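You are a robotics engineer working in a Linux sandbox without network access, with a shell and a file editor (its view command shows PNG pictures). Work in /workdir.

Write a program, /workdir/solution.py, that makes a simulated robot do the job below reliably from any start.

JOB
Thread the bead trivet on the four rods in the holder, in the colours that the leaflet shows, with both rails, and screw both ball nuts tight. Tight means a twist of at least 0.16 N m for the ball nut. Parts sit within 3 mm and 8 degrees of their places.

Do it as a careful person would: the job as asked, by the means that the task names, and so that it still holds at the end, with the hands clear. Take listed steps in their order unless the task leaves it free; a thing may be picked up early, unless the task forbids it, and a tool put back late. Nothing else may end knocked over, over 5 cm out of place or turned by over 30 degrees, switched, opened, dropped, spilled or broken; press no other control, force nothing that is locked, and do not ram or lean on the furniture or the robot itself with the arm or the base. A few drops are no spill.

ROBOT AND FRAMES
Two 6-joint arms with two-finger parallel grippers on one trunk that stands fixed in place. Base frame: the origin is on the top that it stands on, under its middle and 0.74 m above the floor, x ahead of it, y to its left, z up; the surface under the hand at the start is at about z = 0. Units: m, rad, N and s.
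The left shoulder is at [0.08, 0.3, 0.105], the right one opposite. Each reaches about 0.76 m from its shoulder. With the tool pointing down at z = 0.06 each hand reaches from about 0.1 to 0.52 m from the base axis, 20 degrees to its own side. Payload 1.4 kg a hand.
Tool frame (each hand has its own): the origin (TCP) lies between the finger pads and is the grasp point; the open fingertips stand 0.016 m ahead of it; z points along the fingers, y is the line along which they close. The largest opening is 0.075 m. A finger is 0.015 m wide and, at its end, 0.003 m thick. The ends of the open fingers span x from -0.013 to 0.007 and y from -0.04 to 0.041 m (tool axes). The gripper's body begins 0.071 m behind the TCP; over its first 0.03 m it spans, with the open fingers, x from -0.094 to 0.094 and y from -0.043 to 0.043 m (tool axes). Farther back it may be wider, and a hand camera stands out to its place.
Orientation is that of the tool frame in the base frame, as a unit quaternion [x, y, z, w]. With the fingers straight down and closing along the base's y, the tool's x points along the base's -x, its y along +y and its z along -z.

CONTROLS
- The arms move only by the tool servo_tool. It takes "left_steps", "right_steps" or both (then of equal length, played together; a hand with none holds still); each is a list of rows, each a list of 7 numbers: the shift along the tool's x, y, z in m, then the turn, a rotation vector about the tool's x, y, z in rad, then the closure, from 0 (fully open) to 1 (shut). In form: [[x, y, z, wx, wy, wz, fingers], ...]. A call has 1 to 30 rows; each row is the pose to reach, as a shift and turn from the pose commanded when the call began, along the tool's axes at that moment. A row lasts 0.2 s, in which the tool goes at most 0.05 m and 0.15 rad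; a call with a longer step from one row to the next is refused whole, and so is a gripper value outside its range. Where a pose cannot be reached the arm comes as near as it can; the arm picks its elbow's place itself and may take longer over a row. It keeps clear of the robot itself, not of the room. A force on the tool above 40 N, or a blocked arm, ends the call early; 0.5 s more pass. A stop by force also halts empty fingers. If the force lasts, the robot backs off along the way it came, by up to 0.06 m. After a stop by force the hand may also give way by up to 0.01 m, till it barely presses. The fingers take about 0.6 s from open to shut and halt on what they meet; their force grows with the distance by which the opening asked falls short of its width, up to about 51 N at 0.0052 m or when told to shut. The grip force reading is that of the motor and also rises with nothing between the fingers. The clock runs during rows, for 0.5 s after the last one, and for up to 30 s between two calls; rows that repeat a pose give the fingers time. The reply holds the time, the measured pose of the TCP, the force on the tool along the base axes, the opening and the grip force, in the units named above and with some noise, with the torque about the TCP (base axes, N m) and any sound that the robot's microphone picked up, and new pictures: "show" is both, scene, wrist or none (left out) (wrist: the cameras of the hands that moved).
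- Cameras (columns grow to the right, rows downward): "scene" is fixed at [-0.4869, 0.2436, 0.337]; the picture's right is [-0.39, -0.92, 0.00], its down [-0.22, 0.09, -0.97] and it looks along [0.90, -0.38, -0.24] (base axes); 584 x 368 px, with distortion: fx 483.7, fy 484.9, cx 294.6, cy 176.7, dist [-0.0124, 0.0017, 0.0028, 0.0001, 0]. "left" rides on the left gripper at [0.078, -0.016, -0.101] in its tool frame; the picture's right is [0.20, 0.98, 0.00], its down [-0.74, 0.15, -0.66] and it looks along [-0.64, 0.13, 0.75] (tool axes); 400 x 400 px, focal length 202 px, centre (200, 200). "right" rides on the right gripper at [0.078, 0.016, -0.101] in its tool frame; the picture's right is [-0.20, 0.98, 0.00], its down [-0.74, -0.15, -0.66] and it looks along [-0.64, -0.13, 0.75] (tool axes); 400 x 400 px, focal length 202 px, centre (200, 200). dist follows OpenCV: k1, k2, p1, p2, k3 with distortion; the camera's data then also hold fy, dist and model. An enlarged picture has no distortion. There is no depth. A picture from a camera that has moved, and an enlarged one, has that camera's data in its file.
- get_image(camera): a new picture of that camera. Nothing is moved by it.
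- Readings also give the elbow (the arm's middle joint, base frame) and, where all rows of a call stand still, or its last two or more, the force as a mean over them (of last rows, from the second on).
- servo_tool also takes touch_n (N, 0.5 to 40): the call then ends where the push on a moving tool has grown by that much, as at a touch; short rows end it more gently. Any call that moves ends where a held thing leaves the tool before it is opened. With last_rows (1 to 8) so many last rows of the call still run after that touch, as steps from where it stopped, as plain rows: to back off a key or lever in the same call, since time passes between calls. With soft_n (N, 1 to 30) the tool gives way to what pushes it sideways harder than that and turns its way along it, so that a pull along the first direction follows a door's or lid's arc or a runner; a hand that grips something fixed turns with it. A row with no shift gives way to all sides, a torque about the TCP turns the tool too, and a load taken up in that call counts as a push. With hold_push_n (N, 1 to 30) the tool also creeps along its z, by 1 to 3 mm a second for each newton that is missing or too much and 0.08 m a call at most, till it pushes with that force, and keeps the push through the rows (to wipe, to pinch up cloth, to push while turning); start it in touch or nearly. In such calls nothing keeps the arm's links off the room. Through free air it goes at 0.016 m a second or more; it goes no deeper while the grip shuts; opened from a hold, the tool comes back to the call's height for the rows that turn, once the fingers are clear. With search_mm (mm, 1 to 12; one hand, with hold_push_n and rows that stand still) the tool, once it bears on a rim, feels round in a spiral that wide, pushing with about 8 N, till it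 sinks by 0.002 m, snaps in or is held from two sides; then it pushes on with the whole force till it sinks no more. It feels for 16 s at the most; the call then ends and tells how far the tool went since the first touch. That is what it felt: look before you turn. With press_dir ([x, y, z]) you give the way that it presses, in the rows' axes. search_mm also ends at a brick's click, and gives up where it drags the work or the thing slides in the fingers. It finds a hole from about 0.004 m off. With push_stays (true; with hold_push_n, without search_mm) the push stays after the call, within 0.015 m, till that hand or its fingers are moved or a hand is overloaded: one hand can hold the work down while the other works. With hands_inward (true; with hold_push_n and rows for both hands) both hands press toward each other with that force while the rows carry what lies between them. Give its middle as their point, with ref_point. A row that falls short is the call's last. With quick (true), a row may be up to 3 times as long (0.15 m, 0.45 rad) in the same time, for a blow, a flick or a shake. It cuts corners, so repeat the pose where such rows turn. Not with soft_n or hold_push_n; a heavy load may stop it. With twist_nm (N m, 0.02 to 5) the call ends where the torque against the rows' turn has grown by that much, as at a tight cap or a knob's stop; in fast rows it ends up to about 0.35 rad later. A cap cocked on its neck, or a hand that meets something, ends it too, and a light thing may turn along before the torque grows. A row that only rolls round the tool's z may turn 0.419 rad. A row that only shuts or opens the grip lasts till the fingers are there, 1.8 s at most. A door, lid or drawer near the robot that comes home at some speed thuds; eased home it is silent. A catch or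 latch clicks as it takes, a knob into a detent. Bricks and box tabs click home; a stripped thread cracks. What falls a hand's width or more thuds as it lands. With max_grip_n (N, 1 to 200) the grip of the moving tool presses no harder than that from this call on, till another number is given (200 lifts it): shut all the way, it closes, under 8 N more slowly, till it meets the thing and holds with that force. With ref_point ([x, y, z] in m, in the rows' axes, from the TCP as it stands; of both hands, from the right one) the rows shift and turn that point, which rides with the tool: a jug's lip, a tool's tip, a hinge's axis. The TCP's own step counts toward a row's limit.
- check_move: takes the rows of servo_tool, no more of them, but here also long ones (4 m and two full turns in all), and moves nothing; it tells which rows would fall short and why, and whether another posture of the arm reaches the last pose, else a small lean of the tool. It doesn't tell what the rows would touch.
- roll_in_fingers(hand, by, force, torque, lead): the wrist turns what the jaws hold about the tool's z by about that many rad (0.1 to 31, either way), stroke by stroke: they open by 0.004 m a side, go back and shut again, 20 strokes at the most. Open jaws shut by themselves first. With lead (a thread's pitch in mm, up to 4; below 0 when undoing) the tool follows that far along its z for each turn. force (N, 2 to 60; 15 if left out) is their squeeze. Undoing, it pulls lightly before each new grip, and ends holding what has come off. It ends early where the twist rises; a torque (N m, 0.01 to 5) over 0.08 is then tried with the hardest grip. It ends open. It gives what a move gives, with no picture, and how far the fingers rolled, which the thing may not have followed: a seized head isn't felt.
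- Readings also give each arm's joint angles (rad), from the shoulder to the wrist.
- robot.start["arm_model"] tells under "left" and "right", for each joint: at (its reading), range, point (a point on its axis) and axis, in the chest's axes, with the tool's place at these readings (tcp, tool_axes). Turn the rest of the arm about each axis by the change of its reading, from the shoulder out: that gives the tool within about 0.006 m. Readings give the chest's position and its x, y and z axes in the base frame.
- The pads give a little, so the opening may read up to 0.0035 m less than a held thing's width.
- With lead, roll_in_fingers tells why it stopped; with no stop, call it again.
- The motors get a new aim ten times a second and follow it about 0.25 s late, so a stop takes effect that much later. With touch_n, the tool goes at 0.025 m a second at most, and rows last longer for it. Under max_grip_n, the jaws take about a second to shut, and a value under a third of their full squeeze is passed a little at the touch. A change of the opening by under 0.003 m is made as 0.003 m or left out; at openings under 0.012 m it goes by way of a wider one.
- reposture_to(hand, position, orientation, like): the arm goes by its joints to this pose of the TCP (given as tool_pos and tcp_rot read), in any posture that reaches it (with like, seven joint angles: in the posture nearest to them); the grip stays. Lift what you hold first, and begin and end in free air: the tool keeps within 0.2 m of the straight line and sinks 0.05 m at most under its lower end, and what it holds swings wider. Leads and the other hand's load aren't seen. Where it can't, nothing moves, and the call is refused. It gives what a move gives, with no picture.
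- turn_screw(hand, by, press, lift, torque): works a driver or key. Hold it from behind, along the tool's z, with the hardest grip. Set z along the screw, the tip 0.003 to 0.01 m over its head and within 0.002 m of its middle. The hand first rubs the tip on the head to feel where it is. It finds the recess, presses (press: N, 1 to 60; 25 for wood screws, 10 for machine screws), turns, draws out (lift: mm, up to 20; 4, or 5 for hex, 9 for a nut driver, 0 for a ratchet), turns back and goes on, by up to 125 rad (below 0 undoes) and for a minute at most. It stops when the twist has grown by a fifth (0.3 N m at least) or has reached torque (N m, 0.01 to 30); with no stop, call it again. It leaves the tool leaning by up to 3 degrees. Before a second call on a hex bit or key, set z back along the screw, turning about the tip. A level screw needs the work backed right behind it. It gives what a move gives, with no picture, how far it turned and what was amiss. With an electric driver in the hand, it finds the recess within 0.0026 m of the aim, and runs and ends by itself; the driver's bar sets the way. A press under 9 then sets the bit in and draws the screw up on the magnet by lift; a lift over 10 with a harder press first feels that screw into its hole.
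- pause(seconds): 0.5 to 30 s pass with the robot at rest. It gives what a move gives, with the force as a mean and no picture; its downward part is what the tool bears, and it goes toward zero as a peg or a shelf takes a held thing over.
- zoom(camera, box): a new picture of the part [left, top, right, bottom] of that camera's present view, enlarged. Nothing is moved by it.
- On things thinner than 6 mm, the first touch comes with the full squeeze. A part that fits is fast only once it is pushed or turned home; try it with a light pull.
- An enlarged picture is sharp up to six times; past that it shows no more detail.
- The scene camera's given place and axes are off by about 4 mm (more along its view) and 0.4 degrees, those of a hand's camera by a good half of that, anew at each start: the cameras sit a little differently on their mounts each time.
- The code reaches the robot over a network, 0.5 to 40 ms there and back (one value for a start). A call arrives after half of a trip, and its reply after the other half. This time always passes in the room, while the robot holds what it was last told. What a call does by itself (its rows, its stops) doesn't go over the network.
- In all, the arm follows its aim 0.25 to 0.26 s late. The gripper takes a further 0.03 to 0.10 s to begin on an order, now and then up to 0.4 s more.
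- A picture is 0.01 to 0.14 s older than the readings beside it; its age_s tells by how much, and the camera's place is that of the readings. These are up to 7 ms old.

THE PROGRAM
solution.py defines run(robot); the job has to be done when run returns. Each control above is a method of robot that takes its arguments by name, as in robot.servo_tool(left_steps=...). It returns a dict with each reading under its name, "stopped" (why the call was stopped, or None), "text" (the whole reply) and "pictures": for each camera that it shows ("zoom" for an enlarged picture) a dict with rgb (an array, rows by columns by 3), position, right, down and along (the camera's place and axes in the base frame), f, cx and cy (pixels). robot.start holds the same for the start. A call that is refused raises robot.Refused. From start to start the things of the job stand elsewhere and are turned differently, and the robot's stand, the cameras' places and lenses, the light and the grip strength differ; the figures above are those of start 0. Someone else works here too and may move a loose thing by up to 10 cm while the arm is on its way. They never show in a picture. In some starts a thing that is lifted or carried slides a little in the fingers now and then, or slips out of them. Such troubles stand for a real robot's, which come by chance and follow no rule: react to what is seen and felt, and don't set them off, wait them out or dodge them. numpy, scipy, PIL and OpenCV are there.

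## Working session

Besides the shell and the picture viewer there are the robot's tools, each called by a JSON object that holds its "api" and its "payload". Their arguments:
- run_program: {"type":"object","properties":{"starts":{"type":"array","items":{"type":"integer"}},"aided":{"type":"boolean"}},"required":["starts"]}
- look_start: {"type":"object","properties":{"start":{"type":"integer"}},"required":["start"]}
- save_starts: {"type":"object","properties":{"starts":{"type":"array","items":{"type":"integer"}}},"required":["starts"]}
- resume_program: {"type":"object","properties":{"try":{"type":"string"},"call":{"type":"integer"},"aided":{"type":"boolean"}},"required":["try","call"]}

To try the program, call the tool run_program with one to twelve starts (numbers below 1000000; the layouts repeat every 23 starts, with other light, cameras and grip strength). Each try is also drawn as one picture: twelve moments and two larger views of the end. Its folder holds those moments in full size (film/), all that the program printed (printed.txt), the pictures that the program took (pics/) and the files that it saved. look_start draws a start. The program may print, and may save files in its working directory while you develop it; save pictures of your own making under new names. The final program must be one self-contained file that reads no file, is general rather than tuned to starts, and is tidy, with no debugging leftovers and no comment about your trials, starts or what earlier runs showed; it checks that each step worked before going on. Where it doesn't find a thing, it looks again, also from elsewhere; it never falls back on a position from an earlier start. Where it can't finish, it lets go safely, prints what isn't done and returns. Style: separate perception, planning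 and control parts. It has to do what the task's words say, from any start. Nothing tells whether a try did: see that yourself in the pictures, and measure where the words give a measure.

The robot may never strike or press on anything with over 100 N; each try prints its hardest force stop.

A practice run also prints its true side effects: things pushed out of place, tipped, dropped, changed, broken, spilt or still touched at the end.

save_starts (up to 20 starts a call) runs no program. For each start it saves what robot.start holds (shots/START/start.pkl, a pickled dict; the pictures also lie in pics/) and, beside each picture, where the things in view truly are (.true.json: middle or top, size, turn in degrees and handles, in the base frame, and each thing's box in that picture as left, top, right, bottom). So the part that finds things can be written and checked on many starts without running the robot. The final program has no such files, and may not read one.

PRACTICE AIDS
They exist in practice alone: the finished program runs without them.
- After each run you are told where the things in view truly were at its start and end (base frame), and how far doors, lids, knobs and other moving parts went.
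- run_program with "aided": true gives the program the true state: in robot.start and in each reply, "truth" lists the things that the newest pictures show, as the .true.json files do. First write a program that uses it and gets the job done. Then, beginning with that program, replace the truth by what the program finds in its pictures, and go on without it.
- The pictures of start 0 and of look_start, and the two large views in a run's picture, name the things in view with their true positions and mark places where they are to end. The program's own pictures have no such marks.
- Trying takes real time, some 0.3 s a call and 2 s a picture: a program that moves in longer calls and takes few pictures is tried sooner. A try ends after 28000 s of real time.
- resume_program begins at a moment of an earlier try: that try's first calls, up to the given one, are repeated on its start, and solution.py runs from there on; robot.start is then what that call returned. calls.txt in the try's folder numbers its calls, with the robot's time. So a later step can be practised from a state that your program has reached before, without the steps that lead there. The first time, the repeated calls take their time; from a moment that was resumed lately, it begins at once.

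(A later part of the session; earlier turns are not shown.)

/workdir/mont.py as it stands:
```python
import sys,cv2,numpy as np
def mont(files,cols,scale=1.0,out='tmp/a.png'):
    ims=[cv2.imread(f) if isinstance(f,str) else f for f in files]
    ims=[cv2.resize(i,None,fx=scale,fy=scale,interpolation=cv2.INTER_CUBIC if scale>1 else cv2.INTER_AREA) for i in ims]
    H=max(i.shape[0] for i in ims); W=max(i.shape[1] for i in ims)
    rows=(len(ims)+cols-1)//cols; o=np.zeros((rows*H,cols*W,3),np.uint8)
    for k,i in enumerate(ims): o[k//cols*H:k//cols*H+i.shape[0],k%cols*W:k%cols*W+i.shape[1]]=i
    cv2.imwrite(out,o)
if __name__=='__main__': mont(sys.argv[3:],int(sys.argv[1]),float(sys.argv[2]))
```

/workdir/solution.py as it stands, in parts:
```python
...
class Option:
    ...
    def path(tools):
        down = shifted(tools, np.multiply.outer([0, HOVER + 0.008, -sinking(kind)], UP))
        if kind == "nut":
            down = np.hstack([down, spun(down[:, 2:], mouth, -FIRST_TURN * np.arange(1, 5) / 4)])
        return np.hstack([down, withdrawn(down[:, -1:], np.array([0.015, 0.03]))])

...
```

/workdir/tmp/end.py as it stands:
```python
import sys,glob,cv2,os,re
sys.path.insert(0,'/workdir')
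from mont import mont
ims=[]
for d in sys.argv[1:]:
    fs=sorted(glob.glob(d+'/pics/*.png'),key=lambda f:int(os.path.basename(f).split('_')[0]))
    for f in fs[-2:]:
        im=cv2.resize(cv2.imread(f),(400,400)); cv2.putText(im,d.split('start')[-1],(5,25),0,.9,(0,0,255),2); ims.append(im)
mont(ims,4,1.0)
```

{"api": "run_program", "payload": {"starts": [105,104,94,103]}}

```text
start 105: the program ran to its end; ended at 1542 s after 1147 calls; force stops 0; side effects: none; picture: runs/047_start105/film.png
truly, at the start (base frame, m): trivet bead middle [0.153, -0.084, 0.015], turned -141.0 degrees; trivet bead middle [0.529, 0.437, 0.015], turned -154.0 degrees; trivet bead middle [0.456, 0.34, 0.015], turned -154.0 degrees; trivet bead middle [0.236, -0.015, 0.015], turned -141.0 degrees; trivet bead middle [0.553, 0.389, 0.015], turned -154.0 degrees; trivet bead middle [0.577, 0.461, 0.015], turned -154.0 degrees; trivet bead middle [0.432, 0.389, 0.015], turned -154.0 degrees; trivet bead middle [0.16, -0.008, 0.015], turned -141.0 degrees; trivet rail middle [0.611, 0.207, 0.007], turned -51.0 degrees; trivet bead middle [0.111, -0.118, 0.015], turned -141.0 degrees; trivet bead middle [0.481, 0.413, 0.015], turned -154.0 degrees; trivet bead middle [0.601, 0.413, 0.015], turned -154.0 degrees; trivet bead middle [0.194, -0.05, 0.015], turned -141.0 degrees; trivet bead middle [0.077, -0.077, 0.015], turned -141.0 degrees; trivet bead middle [0.202, 0.026, 0.015], turned -141.0 degrees; trivet bead middle [0.118, -0.042, 0.015], turned -141.0 degrees
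truly, at the end (base frame, m): trivet bead middle [0.428, 0.151, 0.035], turned -56.0 degrees; trivet rail middle [0.4, 0.123, 0.131], turned 45.0 degrees; trivet bead middle [0.428, 0.151, 0.056], turned -159.0 degrees; trivet bead middle [0.428, 0.151, 0.113], turned 14.0 degrees; trivet rail middle [0.399, 0.123, 0.074], turned 45.0 degrees; ball nut middle [0.428, 0.152, 0.15], turned -78.0 degrees; ball nut middle [0.371, 0.095, 0.15], turned 151.0 degrees; trivet frame middle [0.399, 0.123, 0.079], turned -135.0 degrees; bead tray middle [0.157, -0.046, 0.005], turned -141.0 degrees; bead tray middle [0.517, 0.401, 0.005], turned -154.0 degrees; trivet leaflet middle [0.597, -0.073, 0.133], turned -135.0 degrees
Setback after 18 parts: the nut part has moved.
Setback after 18 parts: the nut part has rolled in the fingers.
The trivet is threaded and both nuts are tight.

start 104: the program ran to its end; ended at 1543 s after 1186 calls; force stops 0; side effects: none; picture: runs/047_start104/film.png
truly, at the start (base frame, m): trivet bead middle [0.606, -0.233, 0.015], turned -41.0 degrees; trivet bead middle [0.126, 0.059, 0.015], turned -51.0 degrees; trivet bead middle [0.236, 0.009, 0.015], turned -51.0 degrees; trivet bead middle [0.525, -0.162, 0.015], turned -41.0 degrees; trivet bead middle [0.168, 0.093, 0.015], turned -51.0 degrees; trivet bead middle [0.092, 0.101, 0.015], turned -51.0 degrees; trivet bead middle [0.194, -0.025, 0.015], turned -51.0 degrees; trivet bead middle [0.53, -0.238, 0.015], turned -41.0 degrees; trivet rail middle [0.332, 0.134, 0.007], turned -37.0 degrees; trivet bead middle [0.647, -0.269, 0.015], turned -41.0 degrees; trivet bead middle [0.16, 0.017, 0.015], turned -51.0 degrees; trivet bead middle [0.134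, 0.135, 0.015], turned -51.0 degrees; trivet bead middle [0.565, -0.197, 0.015], turned -41.0 degrees; trivet bead middle [0.611, -0.309, 0.015], turned -41.0 degrees; trivet bead middle [0.489, -0.203, 0.015], turned -41.0 degrees; trivet bead middle [0.57, -0.274, 0.015], turned -41.0 degrees
truly, at the end (base frame, m): trivet bead middle [0.362, -0.086, 0.056], turned 15.0 degrees; trivet bead middle [0.362, -0.086, 0.035], turned -64.0 degrees; trivet bead middle [0.381, -0.104, 0.035], turned -163.0 degrees; trivet bead middle [0.381, -0.105, 0.056], turned -135.0 degrees; trivet bead middle [0.344, -0.067, 0.056], turned -136.0 degrees; trivet bead middle [0.343, -0.067, 0.035], turned 171.0 degrees; trivet bead middle [0.4, -0.124, 0.035], turned -140.0 degrees; trivet bead middle [0.362, -0.086, 0.092], turned -63.0 degrees; trivet rail middle [0.371, -0.095, 0.074], turned -44.0 degrees; trivet bead middle [0.362, -0.086, 0.113], turned 47.0 degrees; trivet bead middle [0.4, -0.123, 0.056], turned -145.0 degrees; trivet bead middle [0.381, -0.105, 0.092], turned -154.0 degrees; trivet bead middle [0.4, -0.123, 0.092], turned -57.0 degrees; trivet bead middle [0.344, -0.067, 0.113], turned -28.0 degrees; trivet bead middle [0.344, -0.068, 0.092], turned -55.0 degrees; trivet bead middle [0.381, -0.105, 0.113], turned -31.0 degrees
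Setback after 2 parts: the purple part has not gone onto its rod.
The trivet is threaded and both nuts are tight.

start 94: the program ran to its end; ended at 1641 s after 1264 calls; force stops 0; side effects: none; picture: runs/047_start94/film.png
truly, at the start (base frame, m): trivet bead middle [0.34, -0.358, 0.015], turned -91.0 degrees; trivet bead middle [0.288, 0.235, 0.015], turned -84.0 degrees; trivet bead middle [0.353, 0.133, 0.015], turned -84.0 degrees; trivet bead middle [0.342, -0.25, 0.015], turned -91.0 degrees; trivet bead middle [0.342, 0.24, 0.015], turned -84.0 degrees; trivet bead middle [0.283, 0.288, 0.015], turned -84.0 degrees; trivet bead middle [0.287, -0.303, 0.015], turned -91.0 degrees; trivet rail middle [0.492, 0.228, 0.007], turned -84.0 degrees; trivet bead middle [0.339, -0.412, 0.015], turned -91.0 degrees; trivet bead middle [0.294, 0.181, 0.015], turned -84.0 degrees; trivet bead middle [0.336, 0.294, 0.015], turned -84.0 degrees; trivet bead middle [0.341, -0.304, 0.015], turned -91.0 degrees; trivet bead middle [0.285, -0.411, 0.015], turned -91.0 degrees; trivet bead middle [0.288, -0.249, 0.015], turned -91.0 degrees; trivet bead middle [0.286, -0.357, 0.015], turned -91.0 degrees; trivet bead middle [0.347, 0.187, 0.015], turned -84.0 degrees
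truly, at the end (base frame, m): trivet bead middle [0.345, -0.067, 0.056], turned -30.0 degrees; trivet bead middle [0.345, -0.039, 0.113], turned -110.0 degrees; trivet bead middle [0.345, -0.093, 0.035], turned -93.0 degrees; trivet bead middle [0.345, -0.04, 0.035], turned -51.0 degrees; trivet bead middle [0.345, -0.093, 0.092], turned -141.0 degrees; trivet bead middle [0.345, -0.093, 0.056], turned -102.0 degrees; trivet bead middle [0.345, -0.119, 0.035], turned -98.0 degrees; trivet bead middle [0.345, -0.12, 0.056], turned -52.0 degrees; trivet rail middle [0.345, -0.08, 0.131], turned -89.0 degrees; trivet bead middle [0.345, -0.119, 0.092], turned -38.0 degrees; trivet bead middle [0.345, -0.066, 0.092], turned -42.0 degrees; trivet bead middle [0.345, -0.04, 0.056], turned -116.0 degrees; trivet bead middle [0.345, -0.093, 0.113], turned -21.0 degrees; trivet bead middle [0.345, -0.067, 0.035], turned 22.0 degrees; trivet bead middle [0.345, -0.066, 0.113], turned -29.0 degrees; trivet bead middle [0.345, -0.04, 0.092], turned 2.0 degrees
Setback after 11 parts: the cream part is not where it was.
Setback after 12 parts: the teal part has rolled in the fingers.
The trivet is threaded and both nuts are tight.

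start 103: the program ran to its end; ended at 1486 s after 1143 calls; force stops 0; side effects: none; picture: runs/047_start103/film.png
truly, at the start (base frame, m): trivet bead middle [0.188, 0.069, 0.015], turned -119.0 degrees; trivet bead middle [0.439, 0.368, 0.015], turned -143.0 degrees; trivet bead middle [0.385, 0.26, 0.015], turned -143.0 degrees; trivet bead middle [0.241, 0.163, 0.015], turned -119.0 degrees; trivet bead middle [0.471, 0.325, 0.015], turned -143.0 degrees; trivet bead middle [0.482, 0.4, 0.015], turned -143.0 degrees; trivet bead middle [0.352, 0.303, 0.015], turned -143.0 degrees; trivet bead middle [0.167, 0.142, 0.015], turned -119.0 degrees; trivet rail middle [0.652, 0.259, 0.007], turned -114.0 degrees; trivet bead middle [0.162, 0.022, 0.015], turned -119.0 degrees; trivet bead middle [0.396, 0.336, 0.015], turned -143.0 degrees; trivet bead middle [0.514, 0.357, 0.015], turned -143.0 degrees; trivet bead middle [0.214, 0.116, 0.015], turned -119.0 degrees; trivet bead middle [0.115, 0.048, 0.015], turned -119.0 degrees; trivet bead middle [0.193, 0.189, 0.015], turned -119.0 degrees; trivet bead middle [0.141, 0.095, 0.015], turned -119.0 degrees
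truly, at the end (base frame, m): trivet bead middle [0.389, 0.114, 0.056], turned -16.0 degrees; trivet bead middle [0.427, 0.151, 0.113], turned -156.0 degrees; trivet bead middle [0.389, 0.114, 0.035], turned -106.0 degrees; trivet bead middle [0.427, 0.152, 0.035], turned -81.0 degrees; trivet bead middle [0.39, 0.114, 0.092], turned -106.0 degrees; trivet bead middle [0.409, 0.133, 0.056], turned -118.0 degrees; trivet bead middle [0.371, 0.096, 0.035], turned -132.0 degrees; trivet bead middle [0.409, 0.133, 0.092], turned 8.0 degrees; trivet rail middle [0.4, 0.124, 0.131], turned 45.0 degrees; trivet bead middle [0.371, 0.096, 0.092], turned -53.0 degrees; trivet bead middle [0.371, 0.095, 0.056], turned -134.0 degrees; trivet bead middle [0.428, 0.151, 0.092], turned -65.0 degrees; trivet bead middle [0.408, 0.133, 0.035], turned -19.0 degrees; trivet bead middle [0.409, 0.133, 0.113], turned -16.0 degrees; trivet bead middle [0.39, 0.115, 0.113], turned -27.0 degrees; trivet bead middle [0.371, 0.096, 0.113], turned -149.0 degrees
Setback after 17 parts: the rail part has moved.
The trivet is threaded and both nuts are tight.
```

```bash
cd /workdir && python3 tmp/end.py runs/047_start105 runs/047_start104 runs/047_start94 runs/047_start103; sed -n 2270,2563p solution.py
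```

```text
    reach = ROD_TIPS[-1, 0] if load.kind == "rail" else 0.0
    gap = 0.007 + 0.4 * (ROD_TIPS[:, 2].max() - mouth_of(rods)[2])
    allowed = 0.0013 if load.kind in COLOURS else 0.0008

    def goal():
        return scene.holder @ entry @ inverse(load.pose)

    def size(miss):
        return max(np.linalg.norm(miss[:3]) + reach * abs(miss[5]), 0.03 * np.linalg.norm(miss[3:5]))

    def sight(doubt):
        cell.sight_holder(arm, doubt)
        if load.chances < 0:
            raise Setback(f"the {load.kind} part has rolled in the fingers")

    aside = np.array([0.022, -0.032, 0.0] if load.kind == "rail" else [0.0]) * np.sign(arm.calibration.mount[1, 3])
    above = shifted(goal(), (HOVER + 0.008) * UP) @ frame(None, np.outer(aside, [0, 1, 0]))
    above = arm.posture_for(above)
    cell.travel(arm, above)
    arm.come_to(arm.posture_for(shifted(arm.calibration.tool(above), -0.008 * UP)), 0.7)
    sight(0.005)
    for _ in range(4):
        arm.aim(goal(), load.place, gap, lambda miss: size(miss) < 0.6 * allowed)
        sight(0.001)
        if size(arm.miss(goal(), load.place)) < allowed:
            return
    if size(arm.miss(goal(), load.place)) > 2 * allowed:
        raise Setback(f"the {load.kind} part does not come to rest over its rod")


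def slip_on(cell, arm, rods):
    """Lowers the held part onto its rods; a nut is pressed onto the thread and started on it."""
    load, scene = arm.load, cell.scene
    tips = carry(scene.holder, mouth_of(rods))[2]
    with suppress(Setback):
        if load.kind == "nut":
            arm.dip(load.place, tips - 0.011)
        else:
            arm.sink(load.place, tips - sinking(load.kind), 0.003)
        cell.sight_holder(arm, 0.002, hanging=False)
    offset = off_rods(cell, arm, rods)
    # A nut hardly sinks, and one that has caught would lift the whole trivet: only a plain miss is taken back.
    sunk = -offset[2] < 0.009 if load.kind == "nut" else -offset[2] > 0.0045
    if np.hypot(*offset[:2]) > 0.005 or not sunk:
        raise Setback(f"the {load.kind} part has not gone onto its rod")
    if load.kind == "nut":
        axis = frame(scene.holder[:3, :3], carry(arm.tool, load.place))
        with suppress(Setback):
            arm.sweep(spun(shifted(arm.tool, -0.004 * UP), axis, -np.linspace(0, FIRST_TURN, 13)[1:]))


def thread(cell, arm, rods, entry):
    """Puts the held part on its rods, and looks whether it is there when it has left the fingers."""
    kind, scene = arm.load.kind, cell.scene
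    try:
        line_up(cell, arm, rods, entry)
        slip_on(cell, arm, rods)
    except Setback:
        arm.shut(GRIP_FORCE)
        if arm.holds or np.hypot(*off_rods(cell, arm, rods)[:2]) > 0.01:
            raise
    there, arm.load = arm.holds, None
    scene.threaded.append((kind, rods))
    with suppress(Setback):
        arm.open_to(release_opening(kind))
        arm.glide(withdrawn(arm.tool, 0.03))
        seen = shows_threaded(cell.sight_holder(arm, 0.002), scene)
        there = there if seen is None else seen
    if not there:
        scene.threaded.pop()
        scene.dropped.add(kind)
        raise Missing(f"the {kind} part is not on its rod")


# ---------------------------------------------------------------- screwing a nut down

# A stroke is given by its grip (N), the torque that ends it (N m) and its turn in a row (rad).
RUNNING = (28, 0.11, 0.125)
TIGHTENING = [(45, 0.25, 0.04)] * 2 + [(60, 0.23, 0.04)] * 2 + [(60, 0.2, 0.04)] * 4
NUT_TRAVEL = 0.0065


def turn_nut(stroke, nut, grip, twist, step, press=0.0005):
    """One stroke, and the way back with open fingers; returns after what turn the torque ended it, or inf."""
    arm = stroke.arm
    arm.shut(grip)
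    if abs(arm.opening - width_of("nut") + 0.001) > 0.005:
        raise Setback("the fingers have missed the nut")
    start, bound = stroke.reached(nut.pose, arm.tool), False
    try:
        arm.sweep(stroke.arc(shifted(nut.pose, -press * UP), start, stroke.last, step), twist_nm=twist)
    except Twisted:
        bound = True
    end = stroke.reached(nut.pose, arm.tool)
    nut.pose = shifted(nut.pose, -(start - end) / (2 * np.pi) * THREAD_LEAD * UP)
    arm.open_to(TURNING_OPENING)
    arm.sweep(stroke.arc(nut.pose, end, stroke.first, 0.125))
    return start - end if bound else np.inf


def close_in(cell, stroke, seat):
    """Brings the open fingers round the nut, at the start of the stroke; returns the nut."""
    arm, scene = stroke.arm, cell.scene
    cell.recall_holder(arm)
    arm.open_to(TURNING_OPENING, at_once=False)
    above = withdrawn(stroke.tool(scene.holder @ seat, stroke.middle), np.array([STANDOFF, 0.035, 0.025]))
    cell.travel(arm, arm.posture_for(above))
    with suppress(Setback):
        cell.sight_holder(arm, 0.005)
    nut = Part("nut", scene.holder @ shifted(seat, NUT_TRAVEL / 2 * UP))
    cell.measure(arm, nut, 0.003)
    arm.glide(withdrawn(stroke.tool(nut.pose, stroke.middle), 0.015))
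    cell.measure(arm, nut, 0.002)
    arm.glide(stroke.tool(nut.pose, stroke.middle), pace=0.005)
    arm.sweep(stroke.arc(nut.pose, stroke.middle, stroke.first, 0.125))
    return nut


def screw_down(cell):
    """Runs the last threaded nut down its rod, then turns it firmly until it stands a tight twist at once."""
    scene, seat = cell.scene, cell.scene.stack()[-1].pose
    stroke = cell.choose(nut_strokes(cell.spaces, scene.holder @ seat), "turn the nut")
    nut = close_in(cell, stroke, seat)
    most = (NUT_TRAVEL / THREAD_LEAD + 1) * 2 * np.pi / (stroke.first - stroke.last)
    for count in range(int(most) + 1):
        if count % 3 == 0:
            with suppress(Setback):
                cell.measure(stroke.arm, nut, 0.002)
        if turn_nut(stroke, nut, *RUNNING, press=0.003 if count < 3 else 0.0005) < np.inf:
            break
    stops = 0
    for firmly in TIGHTENING:
        with suppress(Setback):
            cell.measure(stroke.arm, nut, 0.002)
        turn = turn_nut(stroke, nut, *firmly)
        stops = stops + 1 if turn < np.inf else 0
        if stops >= 2 and turn < 0.35:
            break
    stroke.arm.sweep(stroke.arc(nut.pose, stroke.first, stroke.middle, 0.125))
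    stroke.arm.glide(withdrawn(stroke.arm.tool, 0.03))
    cell.sight_holder(stroke.arm, 0.003)
    cell.measure(stroke.arm, nut, 0.002)
    gap = carry(inverse(scene.holder @ seat), nut.place)[2]
    if stops < 2 or (gap > 0.002 and count < 0.6 * most):
        raise Setback("the nut is not down and tight")


# ======================================================================================
# The job
# ======================================================================================

# A picture that shows too little can make a fit fail; that counts as a setback too.
TROUBLES = (Setback, ValueError, IndexError, cv2.error)


class Job:
    """Takes the assembly on step by step, and tries a step again after a setback."""

    PATIENCE = 30

    def __init__(self, robot):
        self.cell = Workcell(robot)
        self.steps, self.tight, self.stale, self.tried = None, 0, False, []

    @property
    def threaded(self):
        return self.cell.scene.threaded if self.steps else []

    @property
    def progress(self):
        return bool(self.steps) + len(self.threaded) + self.tight

    def work(self):
        """Returns None when the job is done, else the last setback."""
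        best, idle, trouble = 0, 0, None
        while self.tight < 2:
            if idle > self.PATIENCE:
                return trouble or Setback("the parts could not be brought within reach")
            try:
                self.advance()
            except TROUBLES as setback:
                print(f"Setback after {len(self.threaded)} parts: {setback}.")
                trouble = setback
                self.recover(setback)
            idle += 1
            if self.progress > best:
                best, idle, self.cell.unrest, self.tried = self.progress, 0, 0, []
        return None

    def advance(self):
        holding = [arm for arm in self.cell.arms if arm.load]
        if self.steps is None:
            self.steps = assembly_steps(self.cell.survey())
        elif holding:
            self.deliver(holding[0], *self.steps[len(self.threaded)])
        elif sum(kind == "nut" for kind, _ in self.threaded) > self.tight:
            screw_down(self.cell)
            self.tight += 1
        else:
            self.fetch(*self.steps[len(self.threaded)])

    def attempts(self, move):
        """How often this arm has gone for a part at this place since the job last got on."""
        return sum(arm is move.arm and np.linalg.norm(place - move.part.middle) < 0.015 for arm, place in self.tried)

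    def best_of(self, moves, kind):
        moves = [replace(move, cost=move.cost + 2 * self.attempts(move)) for move in moves]
        return self.cell.choose(moves, f"take a {kind} part", lambda move: self.cell.admits(move.arm, move.take, kind))

    def next_move(self, kind, rods):
        """Straight onto the rods unless that cannot be done or keeps failing; else by way of a better place."""
        cell = self.cell
        parts = [part for part in cell.scene.loose if part.kind == kind]
        if kind == "nut" and kind in cell.scene.dropped and parts:
            parts = [min(parts, key=lambda part: np.linalg.norm(part.place - cell.scene.holder[:3, 3]))]
            inspect_nut(cell, parts[0])
        onto = ways_onto(cell.spaces, cell.scene, kind, rods)
        direct = direct_moves(cell.spaces, parts, onto)
        with suppress(NoChoice):
            return self.best_of([move for move in direct if self.attempts(move) <= 2], kind)
        with suppress(NoChoice):
            return self.best_of(relay_moves(cell.spaces, cell.scene, parts, onto), kind)
        return self.best_of(direct, kind)

    def fetch(self, kind, rods):
        cell = self.cell
        if self.stale or not any(part.kind == kind for part in cell.scene.loose):
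            cell.search()
        self.stale = True
        move = self.next_move(kind, rods)
        self.tried.append((move.arm, move.part.middle))
        self.stale = False
        pick(cell, move)

    def deliver(self, arm, kind, rods):
        cell, load = self.cell, arm.load
        cell.recall_holder(arm)
        options = []
        if load.chances > 0:
            options = rod_options(cell.space(arm), cell.scene.holder, kind, rods, [Grip(load.pose, load.pose)])
        if options:
            load.chances -= 1
            thread(cell, arm, rods, inverse(cell.scene.holder) @ cell.choose(options, "thread it").part)
        else:
            self.put_by(arm, rods)

    def put_by(self, arm, rods):
        """Sets the held part down where it can be taken afresh."""
        cell, kind = self.cell, arm.load.kind
        handy = handy_spots(cell.spaces, cell.scene, kind, ways_onto(cell.spaces, cell.scene, kind, rods))
        ways = ways_down(cell.space(arm), cell.scene, arm.load, handy)
        put = cell.choose(ways, f"set the {kind} part down", lambda way: cell.admits(arm, way, kind))
        set_down(cell, arm, put)

    def recover(self, setback):
        cell = self.cell
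        cell.unrest += 1
        for arm in cell.arms if self.steps else []:
            with suppress(Setback):
                back_off(cell, arm)
            if arm.load and not arm.holds:
                cell.scene.dropped.add(arm.load.kind)
                arm.load, self.stale = None, True
        if self.steps and isinstance(setback, Missing):
            kind = self.steps[len(self.threaded)][0]
            self.stale |= sum(part.kind == kind for part in cell.scene.loose) < cell.unused(kind)

    def leave(self):
        """Sets down what is held and takes both hands away."""
        for arm in self.cell.arms if self.steps else []:
            for attempt in range(4):
                try:
                    if arm.load and attempt < 2:
                        self.put_by(arm, self.steps[len(self.threaded)][1])
                    elif arm.load:
                        let_go(arm)
                    self.cell.park(arm)
                    break
                except TROUBLES as setback:
                    self.recover(setback)

    def undone(self):
        if self.steps is None:
            return "everything"
        left = [f"{kind} on rod {', '.join(str(rod + 1) for rod in rods)}"
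                for kind, rods in self.steps[len(self.threaded):]]
        return "; ".join(left + [f"tightening {2 - self.tight} of the nuts"])


def run(robot):
    job = Job(robot)
    trouble = job.work()
    job.leave()
    print(f"Not done: {job.undone()} ({trouble})." if trouble else "The trivet is threaded and both nuts are tight.")
```

View /workdir/tmp/a.png

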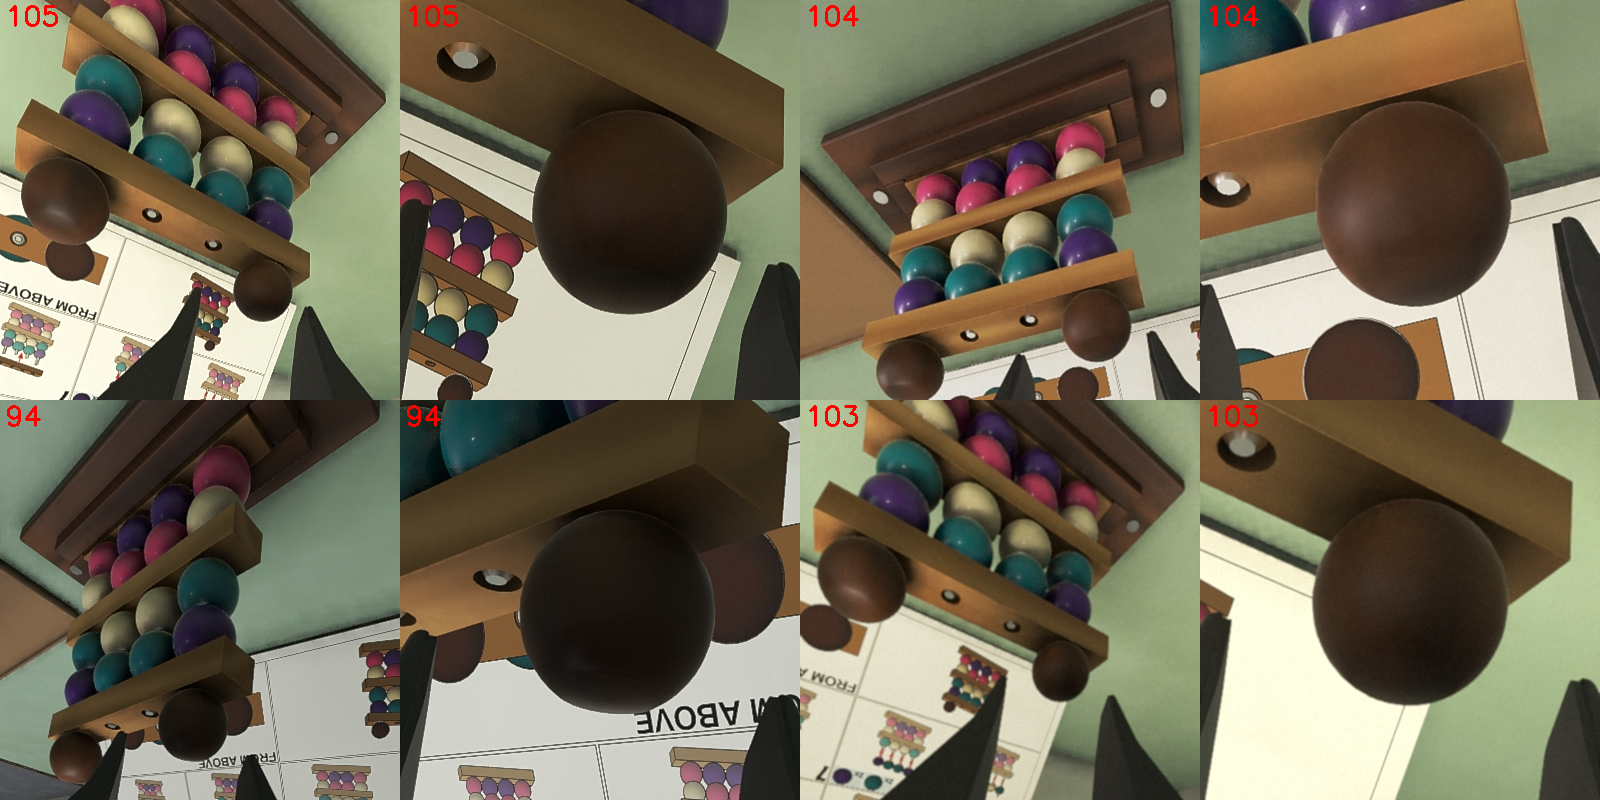

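View /workdir/runs/047_start105/film.png

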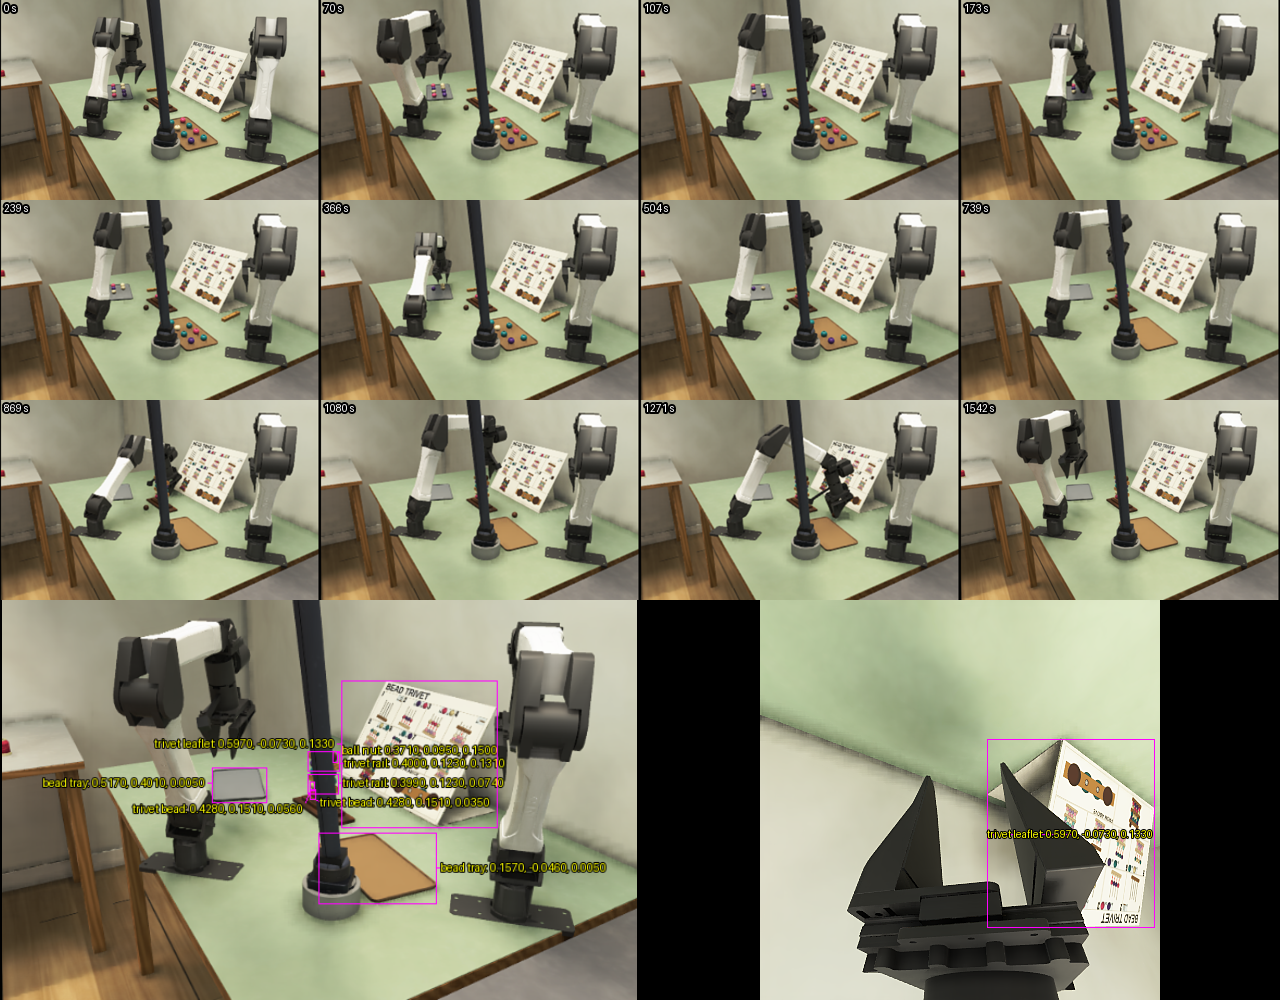

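```bash
cd /workdir && cmp solution.py runs/047_start105/solution.py && cmp solution.py runs/045_start76/solution.py && echo same; python3 dev/lint.py | grep -v "unused local"; grep -n "^import\|^from" solution.py; grep -n -i "open(\|truth\|pickle\|imwrite\|np.load\|np.save\|start [0-9]\|trial\|debug\|TODO" solution.py; grep -n "print(" solution.py; grep -n "^# [A-Z]" solution.py | head -60
```

```text
same
unused globals ['run']
unused members []
stored only []
long lines [] lines 2563
3:import itertools
4:import re
5:from contextlib import suppress
6:from dataclasses import dataclass, field, replace
7:from functools import cached_property, lru_cache, partial
9:import cv2
10:import numpy as np
11:from scipy import ndimage
12:from scipy.optimize import least_squares
13:from scipy.sparse.csgraph import dijkstra
14:from scipy.spatial import ConvexHull, cKDTree
15:from scipy.spatial.distance import cdist
16:from scipy.spatial.transform import Rotation
2451:                print(f"Setback after {len(self.threaded)} parts: {setback}.")
2563:    print(f"Not done: {job.undone()} ({trouble})." if trouble else "The trivet is threaded and both nuts are tight.")
20:# Geometry and kinematics
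196:# Shapes of the parts and of the gripper
314:# Perception
943:# An edge point is a row of seven numbers: its place, the edge's direction and how far it is trusted.
1195:# Planning
1656:# Control
2346:# A stroke is given by its grip (N), the torque that ends it (N m) and its turn in a row (rad).
2418:# The job
2421:# A picture that shows too little can make a fit fail; that counts as a setback too.
```

```bash
cd /workdir && grep -n "def survey" -A42 solution.py; grep -n "def assembly_steps" -A16 solution.py; cat > tmp/seqs2.py <<'E'
import glob,sys,os
run=sys.argv[1]
fs=sorted(glob.glob(run+'/pics/*.png'),key=lambda f:int(os.path.basename(f).split('_')[0]))
calls=[l.split() for l in open(run+'/calls.txt')]
a,b=float(sys.argv[2]),float(sys.argv[3])
pc=[c for c in calls if c[3] in('get_image','zoom')]
print(len(fs),len(pc))
print([(c[1],os.path.basename(f)[:-4]) for c,f in zip(pc,fs[3:]) if a<=float(c[1])<=b])
E
python3 tmp/seqs2.py runs/047_start104 130 290; python3 tmp/seqs2.py runs/046_start93 540 720
```

```text
2008:    def survey(self):
2009-        """Calibrates the arms and finds everything on the table; returns the colours that the leaflet shows."""
2010-        views = []
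2011-        for arm in self.arms:
2012-            arm.follow([lookout(arm, *PARKED)])
2013-        for arm in self.arms:
2014-            plain = []
2015-            for spot in self.lookouts():
2016-                arm.follow([lookout(arm, *spot)])
2017-                plain.append(arm.look())
2018-                if spot[-1] > 15:
2019-                    views += [arm.zoom([x, 110], 100) for x in (100, 300)]
2020-            arm.follow([lookout(arm, *PARKED)])
2021-            arm.calibration.mount = find_mount(plain)
2022-            views += plain
2023-        balls = [ball for view in views for ball in find_balls(view)]
2024-        misfit = calibrate([arm.calibration for arm in self.arms], balls)
2025-        if misfit > 0.008:
2026-            raise Setback("the beads do not show well enough to calibrate the arms")
2027-        for view in views:
2028-            view.pose = view.calibration.camera(view.joints)
2029-        holders, leaflets = find_standing(HOLDER_PATTERN, views), find_standing(LEAFLET_PATTERN, views)
2030-        if not holders or not leaflets:
2031-            raise Setback("the holder or the leaflet does not show")
2032-        self.scene = Scene(holders[0][1], leaflets[0][1], [])
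2033-        readings = [read_drawing(view, self.scene.leaflet) for view in views]
2034-        self.take_stock(views, balls)
2035-        return bead_colours(readings) or self.study_leaflet(readings)
2036-
2037-    def study_leaflet(self, readings):
2038-        for arm, spot in itertools.product(self.arms, self.lookouts()[3:]):
2039-            self.travel(arm, lookout(arm, *spot))
2040-            view = arm.zoom_on(carry(self.scene.leaflet, on_sheet(*DRAWING)), 0.08)
2041-            readings.append(read_drawing(view, self.scene.leaflet))
2042-            if bead_colours(readings):
2043-                return bead_colours(readings)
2044-        raise Setback("the leaflet cannot be read")
2045-
2046-    def search(self):
2047-        """Looks the whole table over again."""
2048-        views = []
2049-        for arm, spot in itertools.product(self.arms, self.lookouts()):
2050-            with suppress(Setback):
1540:def assembly_steps(colours):
1541-    """Every part with its rods, in the order in which they go on."""
1542-    beads, rail = [(colour, [k % 4]) for k, colour in enumerate(colours)], [("rail", [0, 1, 2, 3])]
1543-    return beads[:8] + rail + beads[8:] + rail + [("nut", [0]), ("nut", [3])]
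1544-
1545-
1546-def ways_onto(spaces, scene, kind, rods):
1547-    """For each arm and grip, the best way of bringing such a part onto the rods."""
1548-    direct, ways = [grip for grip in grips(kind) if grip.direct], {}
1549-    for arm, space in spaces.items():
1550-        options = rod_options(space([]), scene.holder, kind, rods, direct)
1551-        ways[arm] = {option.grip: option for option in sorted(options, key=lambda option: -option.cost)}
1552-    return ways
1553-
1554-
1555-def direct_moves(spaces, parts, onto):
1556-    return [Move(arm, part, take, True, take.cost + onto[arm][take.grip].cost)
307 304
[('136.1', '121_zoom'), ('136.2', '122_zoom'), ('139.4', '126_zoom'), ('139.5', '127_zoom'), ('142.5', '130_zoom'), ('142.6', '131_zoom'), ('145.3', '134_zoom'), ('152.6', '139_right'), ('153.4', '140_zoom'), ('156.7', '144_zoom'), ('163.5', '150_zoom'), ('170.8', '157_zoom'), ('171.0', '158_zoom'), ('174.1', '162_zoom'), ('174.2', '163_zoom'), ('177.2', '165_zoom'), ('177.3', '166_zoom'), ('186.9', '176_zoom'), ('187.1', '177_zoom'), ('190.5', '182_zoom'), ('190.6', '183_zoom'), ('193.7', '185_zoom'), ('193.7', '186_zoom'), ('196.5', '189_zoom'), ('202.6', '194_right'), ('203.2', '195_zoom'), ('206.5', '199_zoom'), ('213.3', '205_zoom'), ('222.1', '211_zoom'), ('222.2', '212_zoom'), ('225.4', '217_zoom'), ('225.6', '218_zoom'), ('228.2', '220_zoom'), ('228.3', '221_zoom'), ('231.1', '224_zoom'), ('236.2', '228_right'), ('237.1', '229_zoom'), ('240.3', '234_zoom'), ('247.2', '239_zoom'), ('254.9', '246_zoom'), ('255.1', '247_zoom'), ('260.8', '254_zoom'), ('261.0', '255_zoom'), ('263.8', '257_zoom'), ('263.9', '258_zoom'), ('266.6', '262_zoom'), ('271.1', '266_right'), ('271.7', '267_zoom'), ('275.0', '271_zoom'), ('283.1', '282_zoom'), ('289.8', '287_zoom')]
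312 309
[('546.3', '569_zoom'), ('546.4', '570_zoom'), ('557.5', '583_zoom'), ('557.5', '584_zoom'), ('560.4', '587_zoom'), ('560.5', '588_zoom'), ('563.6', '591_zoom'), ('568.3', '595_right'), ('568.8', '596_zoom'), ('571.9', '600_zoom'), ('574.6', '604_zoom'), ('581.7', '609_zoom'), ('600.3', '614_zoom'), ('608.7', '622_right'), ('609.1', '623_zoom'), ('612.3', '627_zoom'), ('619.1', '632_zoom'), ('626.1', '639_zoom'), ('626.2', '640_zoom'), ('629.2', '644_zoom'), ('629.3', '645_zoom'), ('632.3', '647_zoom'), ('632.4', '648_zoom'), ('646.0', '657_zoom'), ('646.1', '658_zoom'), ('657.4', '672_zoom'), ('657.5', '673_zoom'), ('660.6', '675_zoom'), ('660.7', '676_zoom'), ('663.3', '679_zoom'), ('667.8', '683_right'), ('668.3', '684_zoom'), ('671.5', '688_zoom'), ('676.9', '695_zoom'), ('683.7', '700_zoom'), ('690.4', '706_zoom'), ('690.5', '707_zoom'), ('693.8', '712_zoom'), ('693.9', '713_zoom'), ('696.6', '715_zoom'), ('696.7', '716_zoom'), ('699.4', '719_zoom'), ('704.6', '723_right'), ('705.1', '724_zoom'), ('708.2', '728_zoom'), ('715.0', '733_zoom')]
```

```bash
cd /workdir && python3 - <<'E'
import sys,glob,cv2
from mont import mont
ims=[]
for run,ids in (('runs/047_start104',[157,163,165,176,182,185,189,194]),('runs/046_start93',[639,645,647,657,672,675,679,683])):
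    for i in ids:
        f=glob.glob(run+'/pics/%03d_*.png'%i)[0]
        im=cv2.resize(cv2.imread(f),(400,400)); cv2.putText(im,str(i),(5,25),0,.9,(0,0,255),2); ims.append(im)
mont(ims,4,0.9)
E
```

```text
(no output)
```

View /workdir/tmp/a.png

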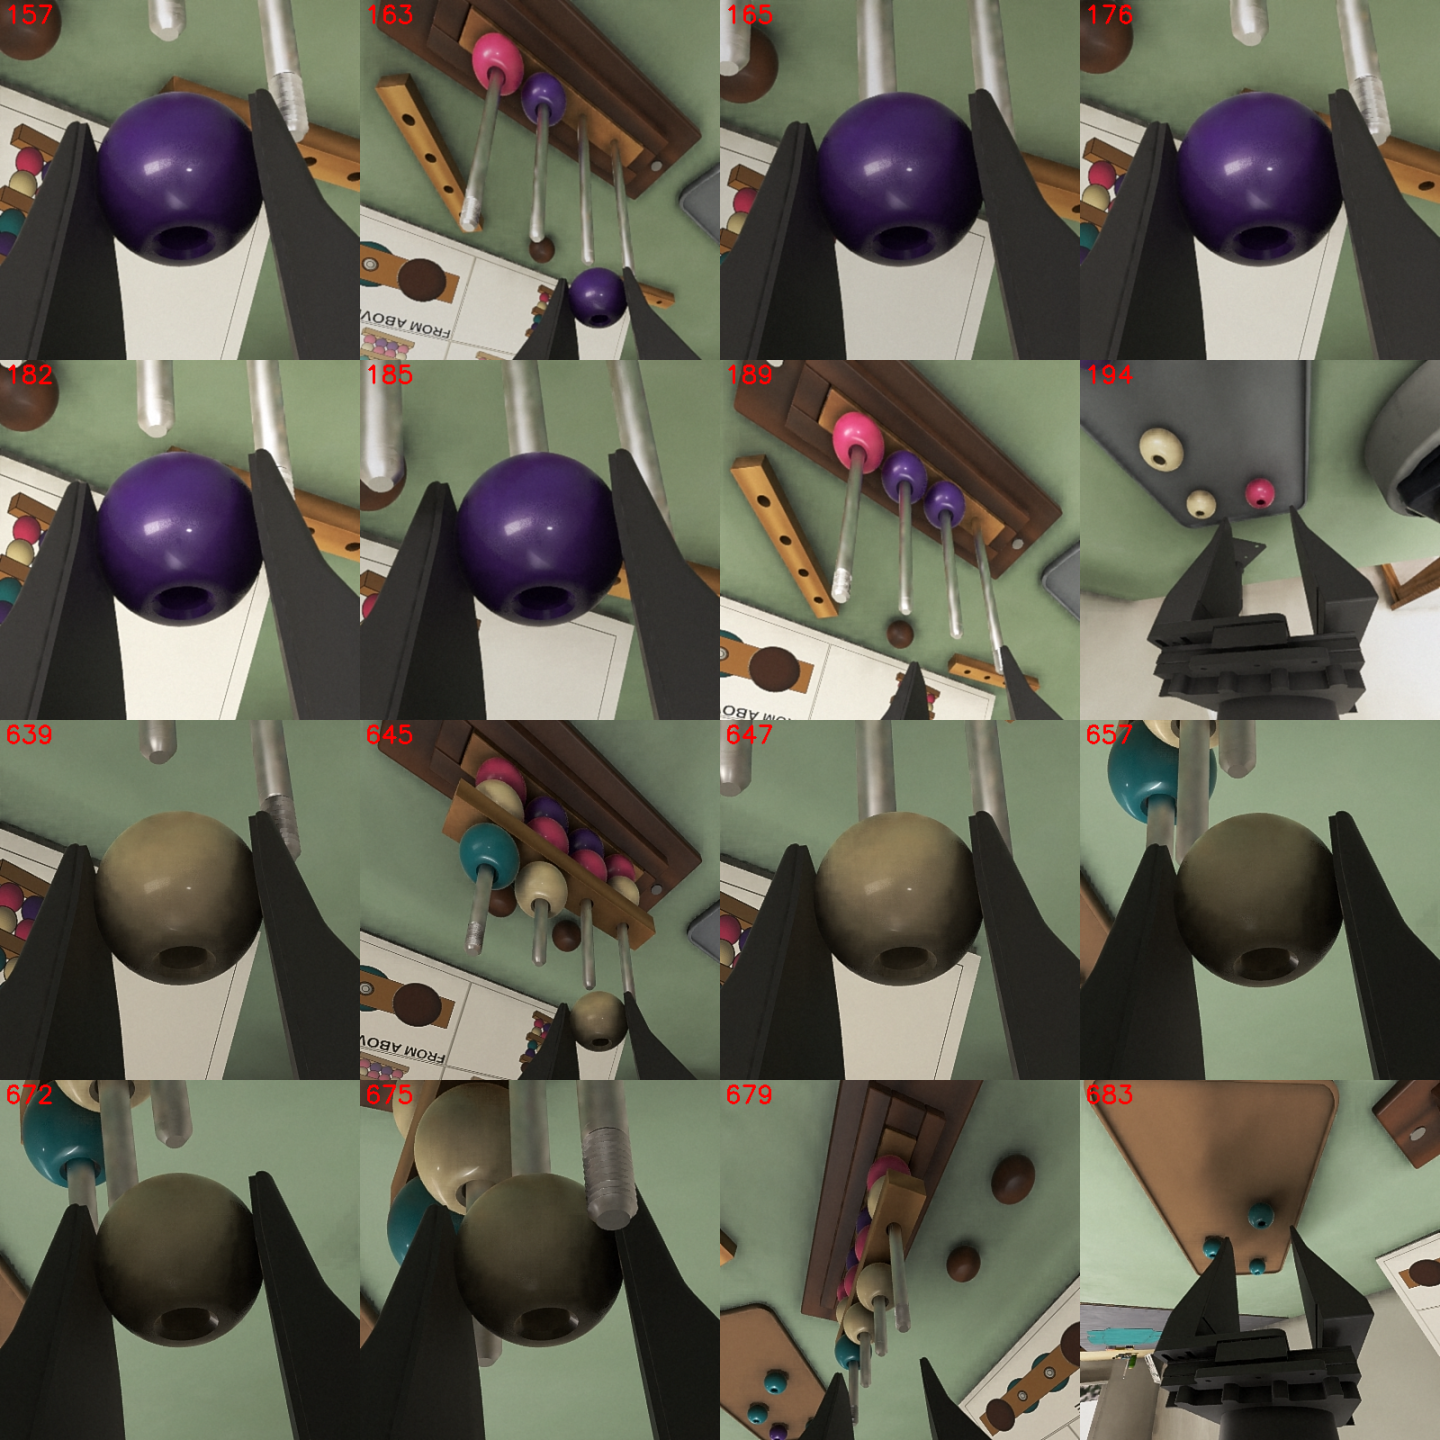

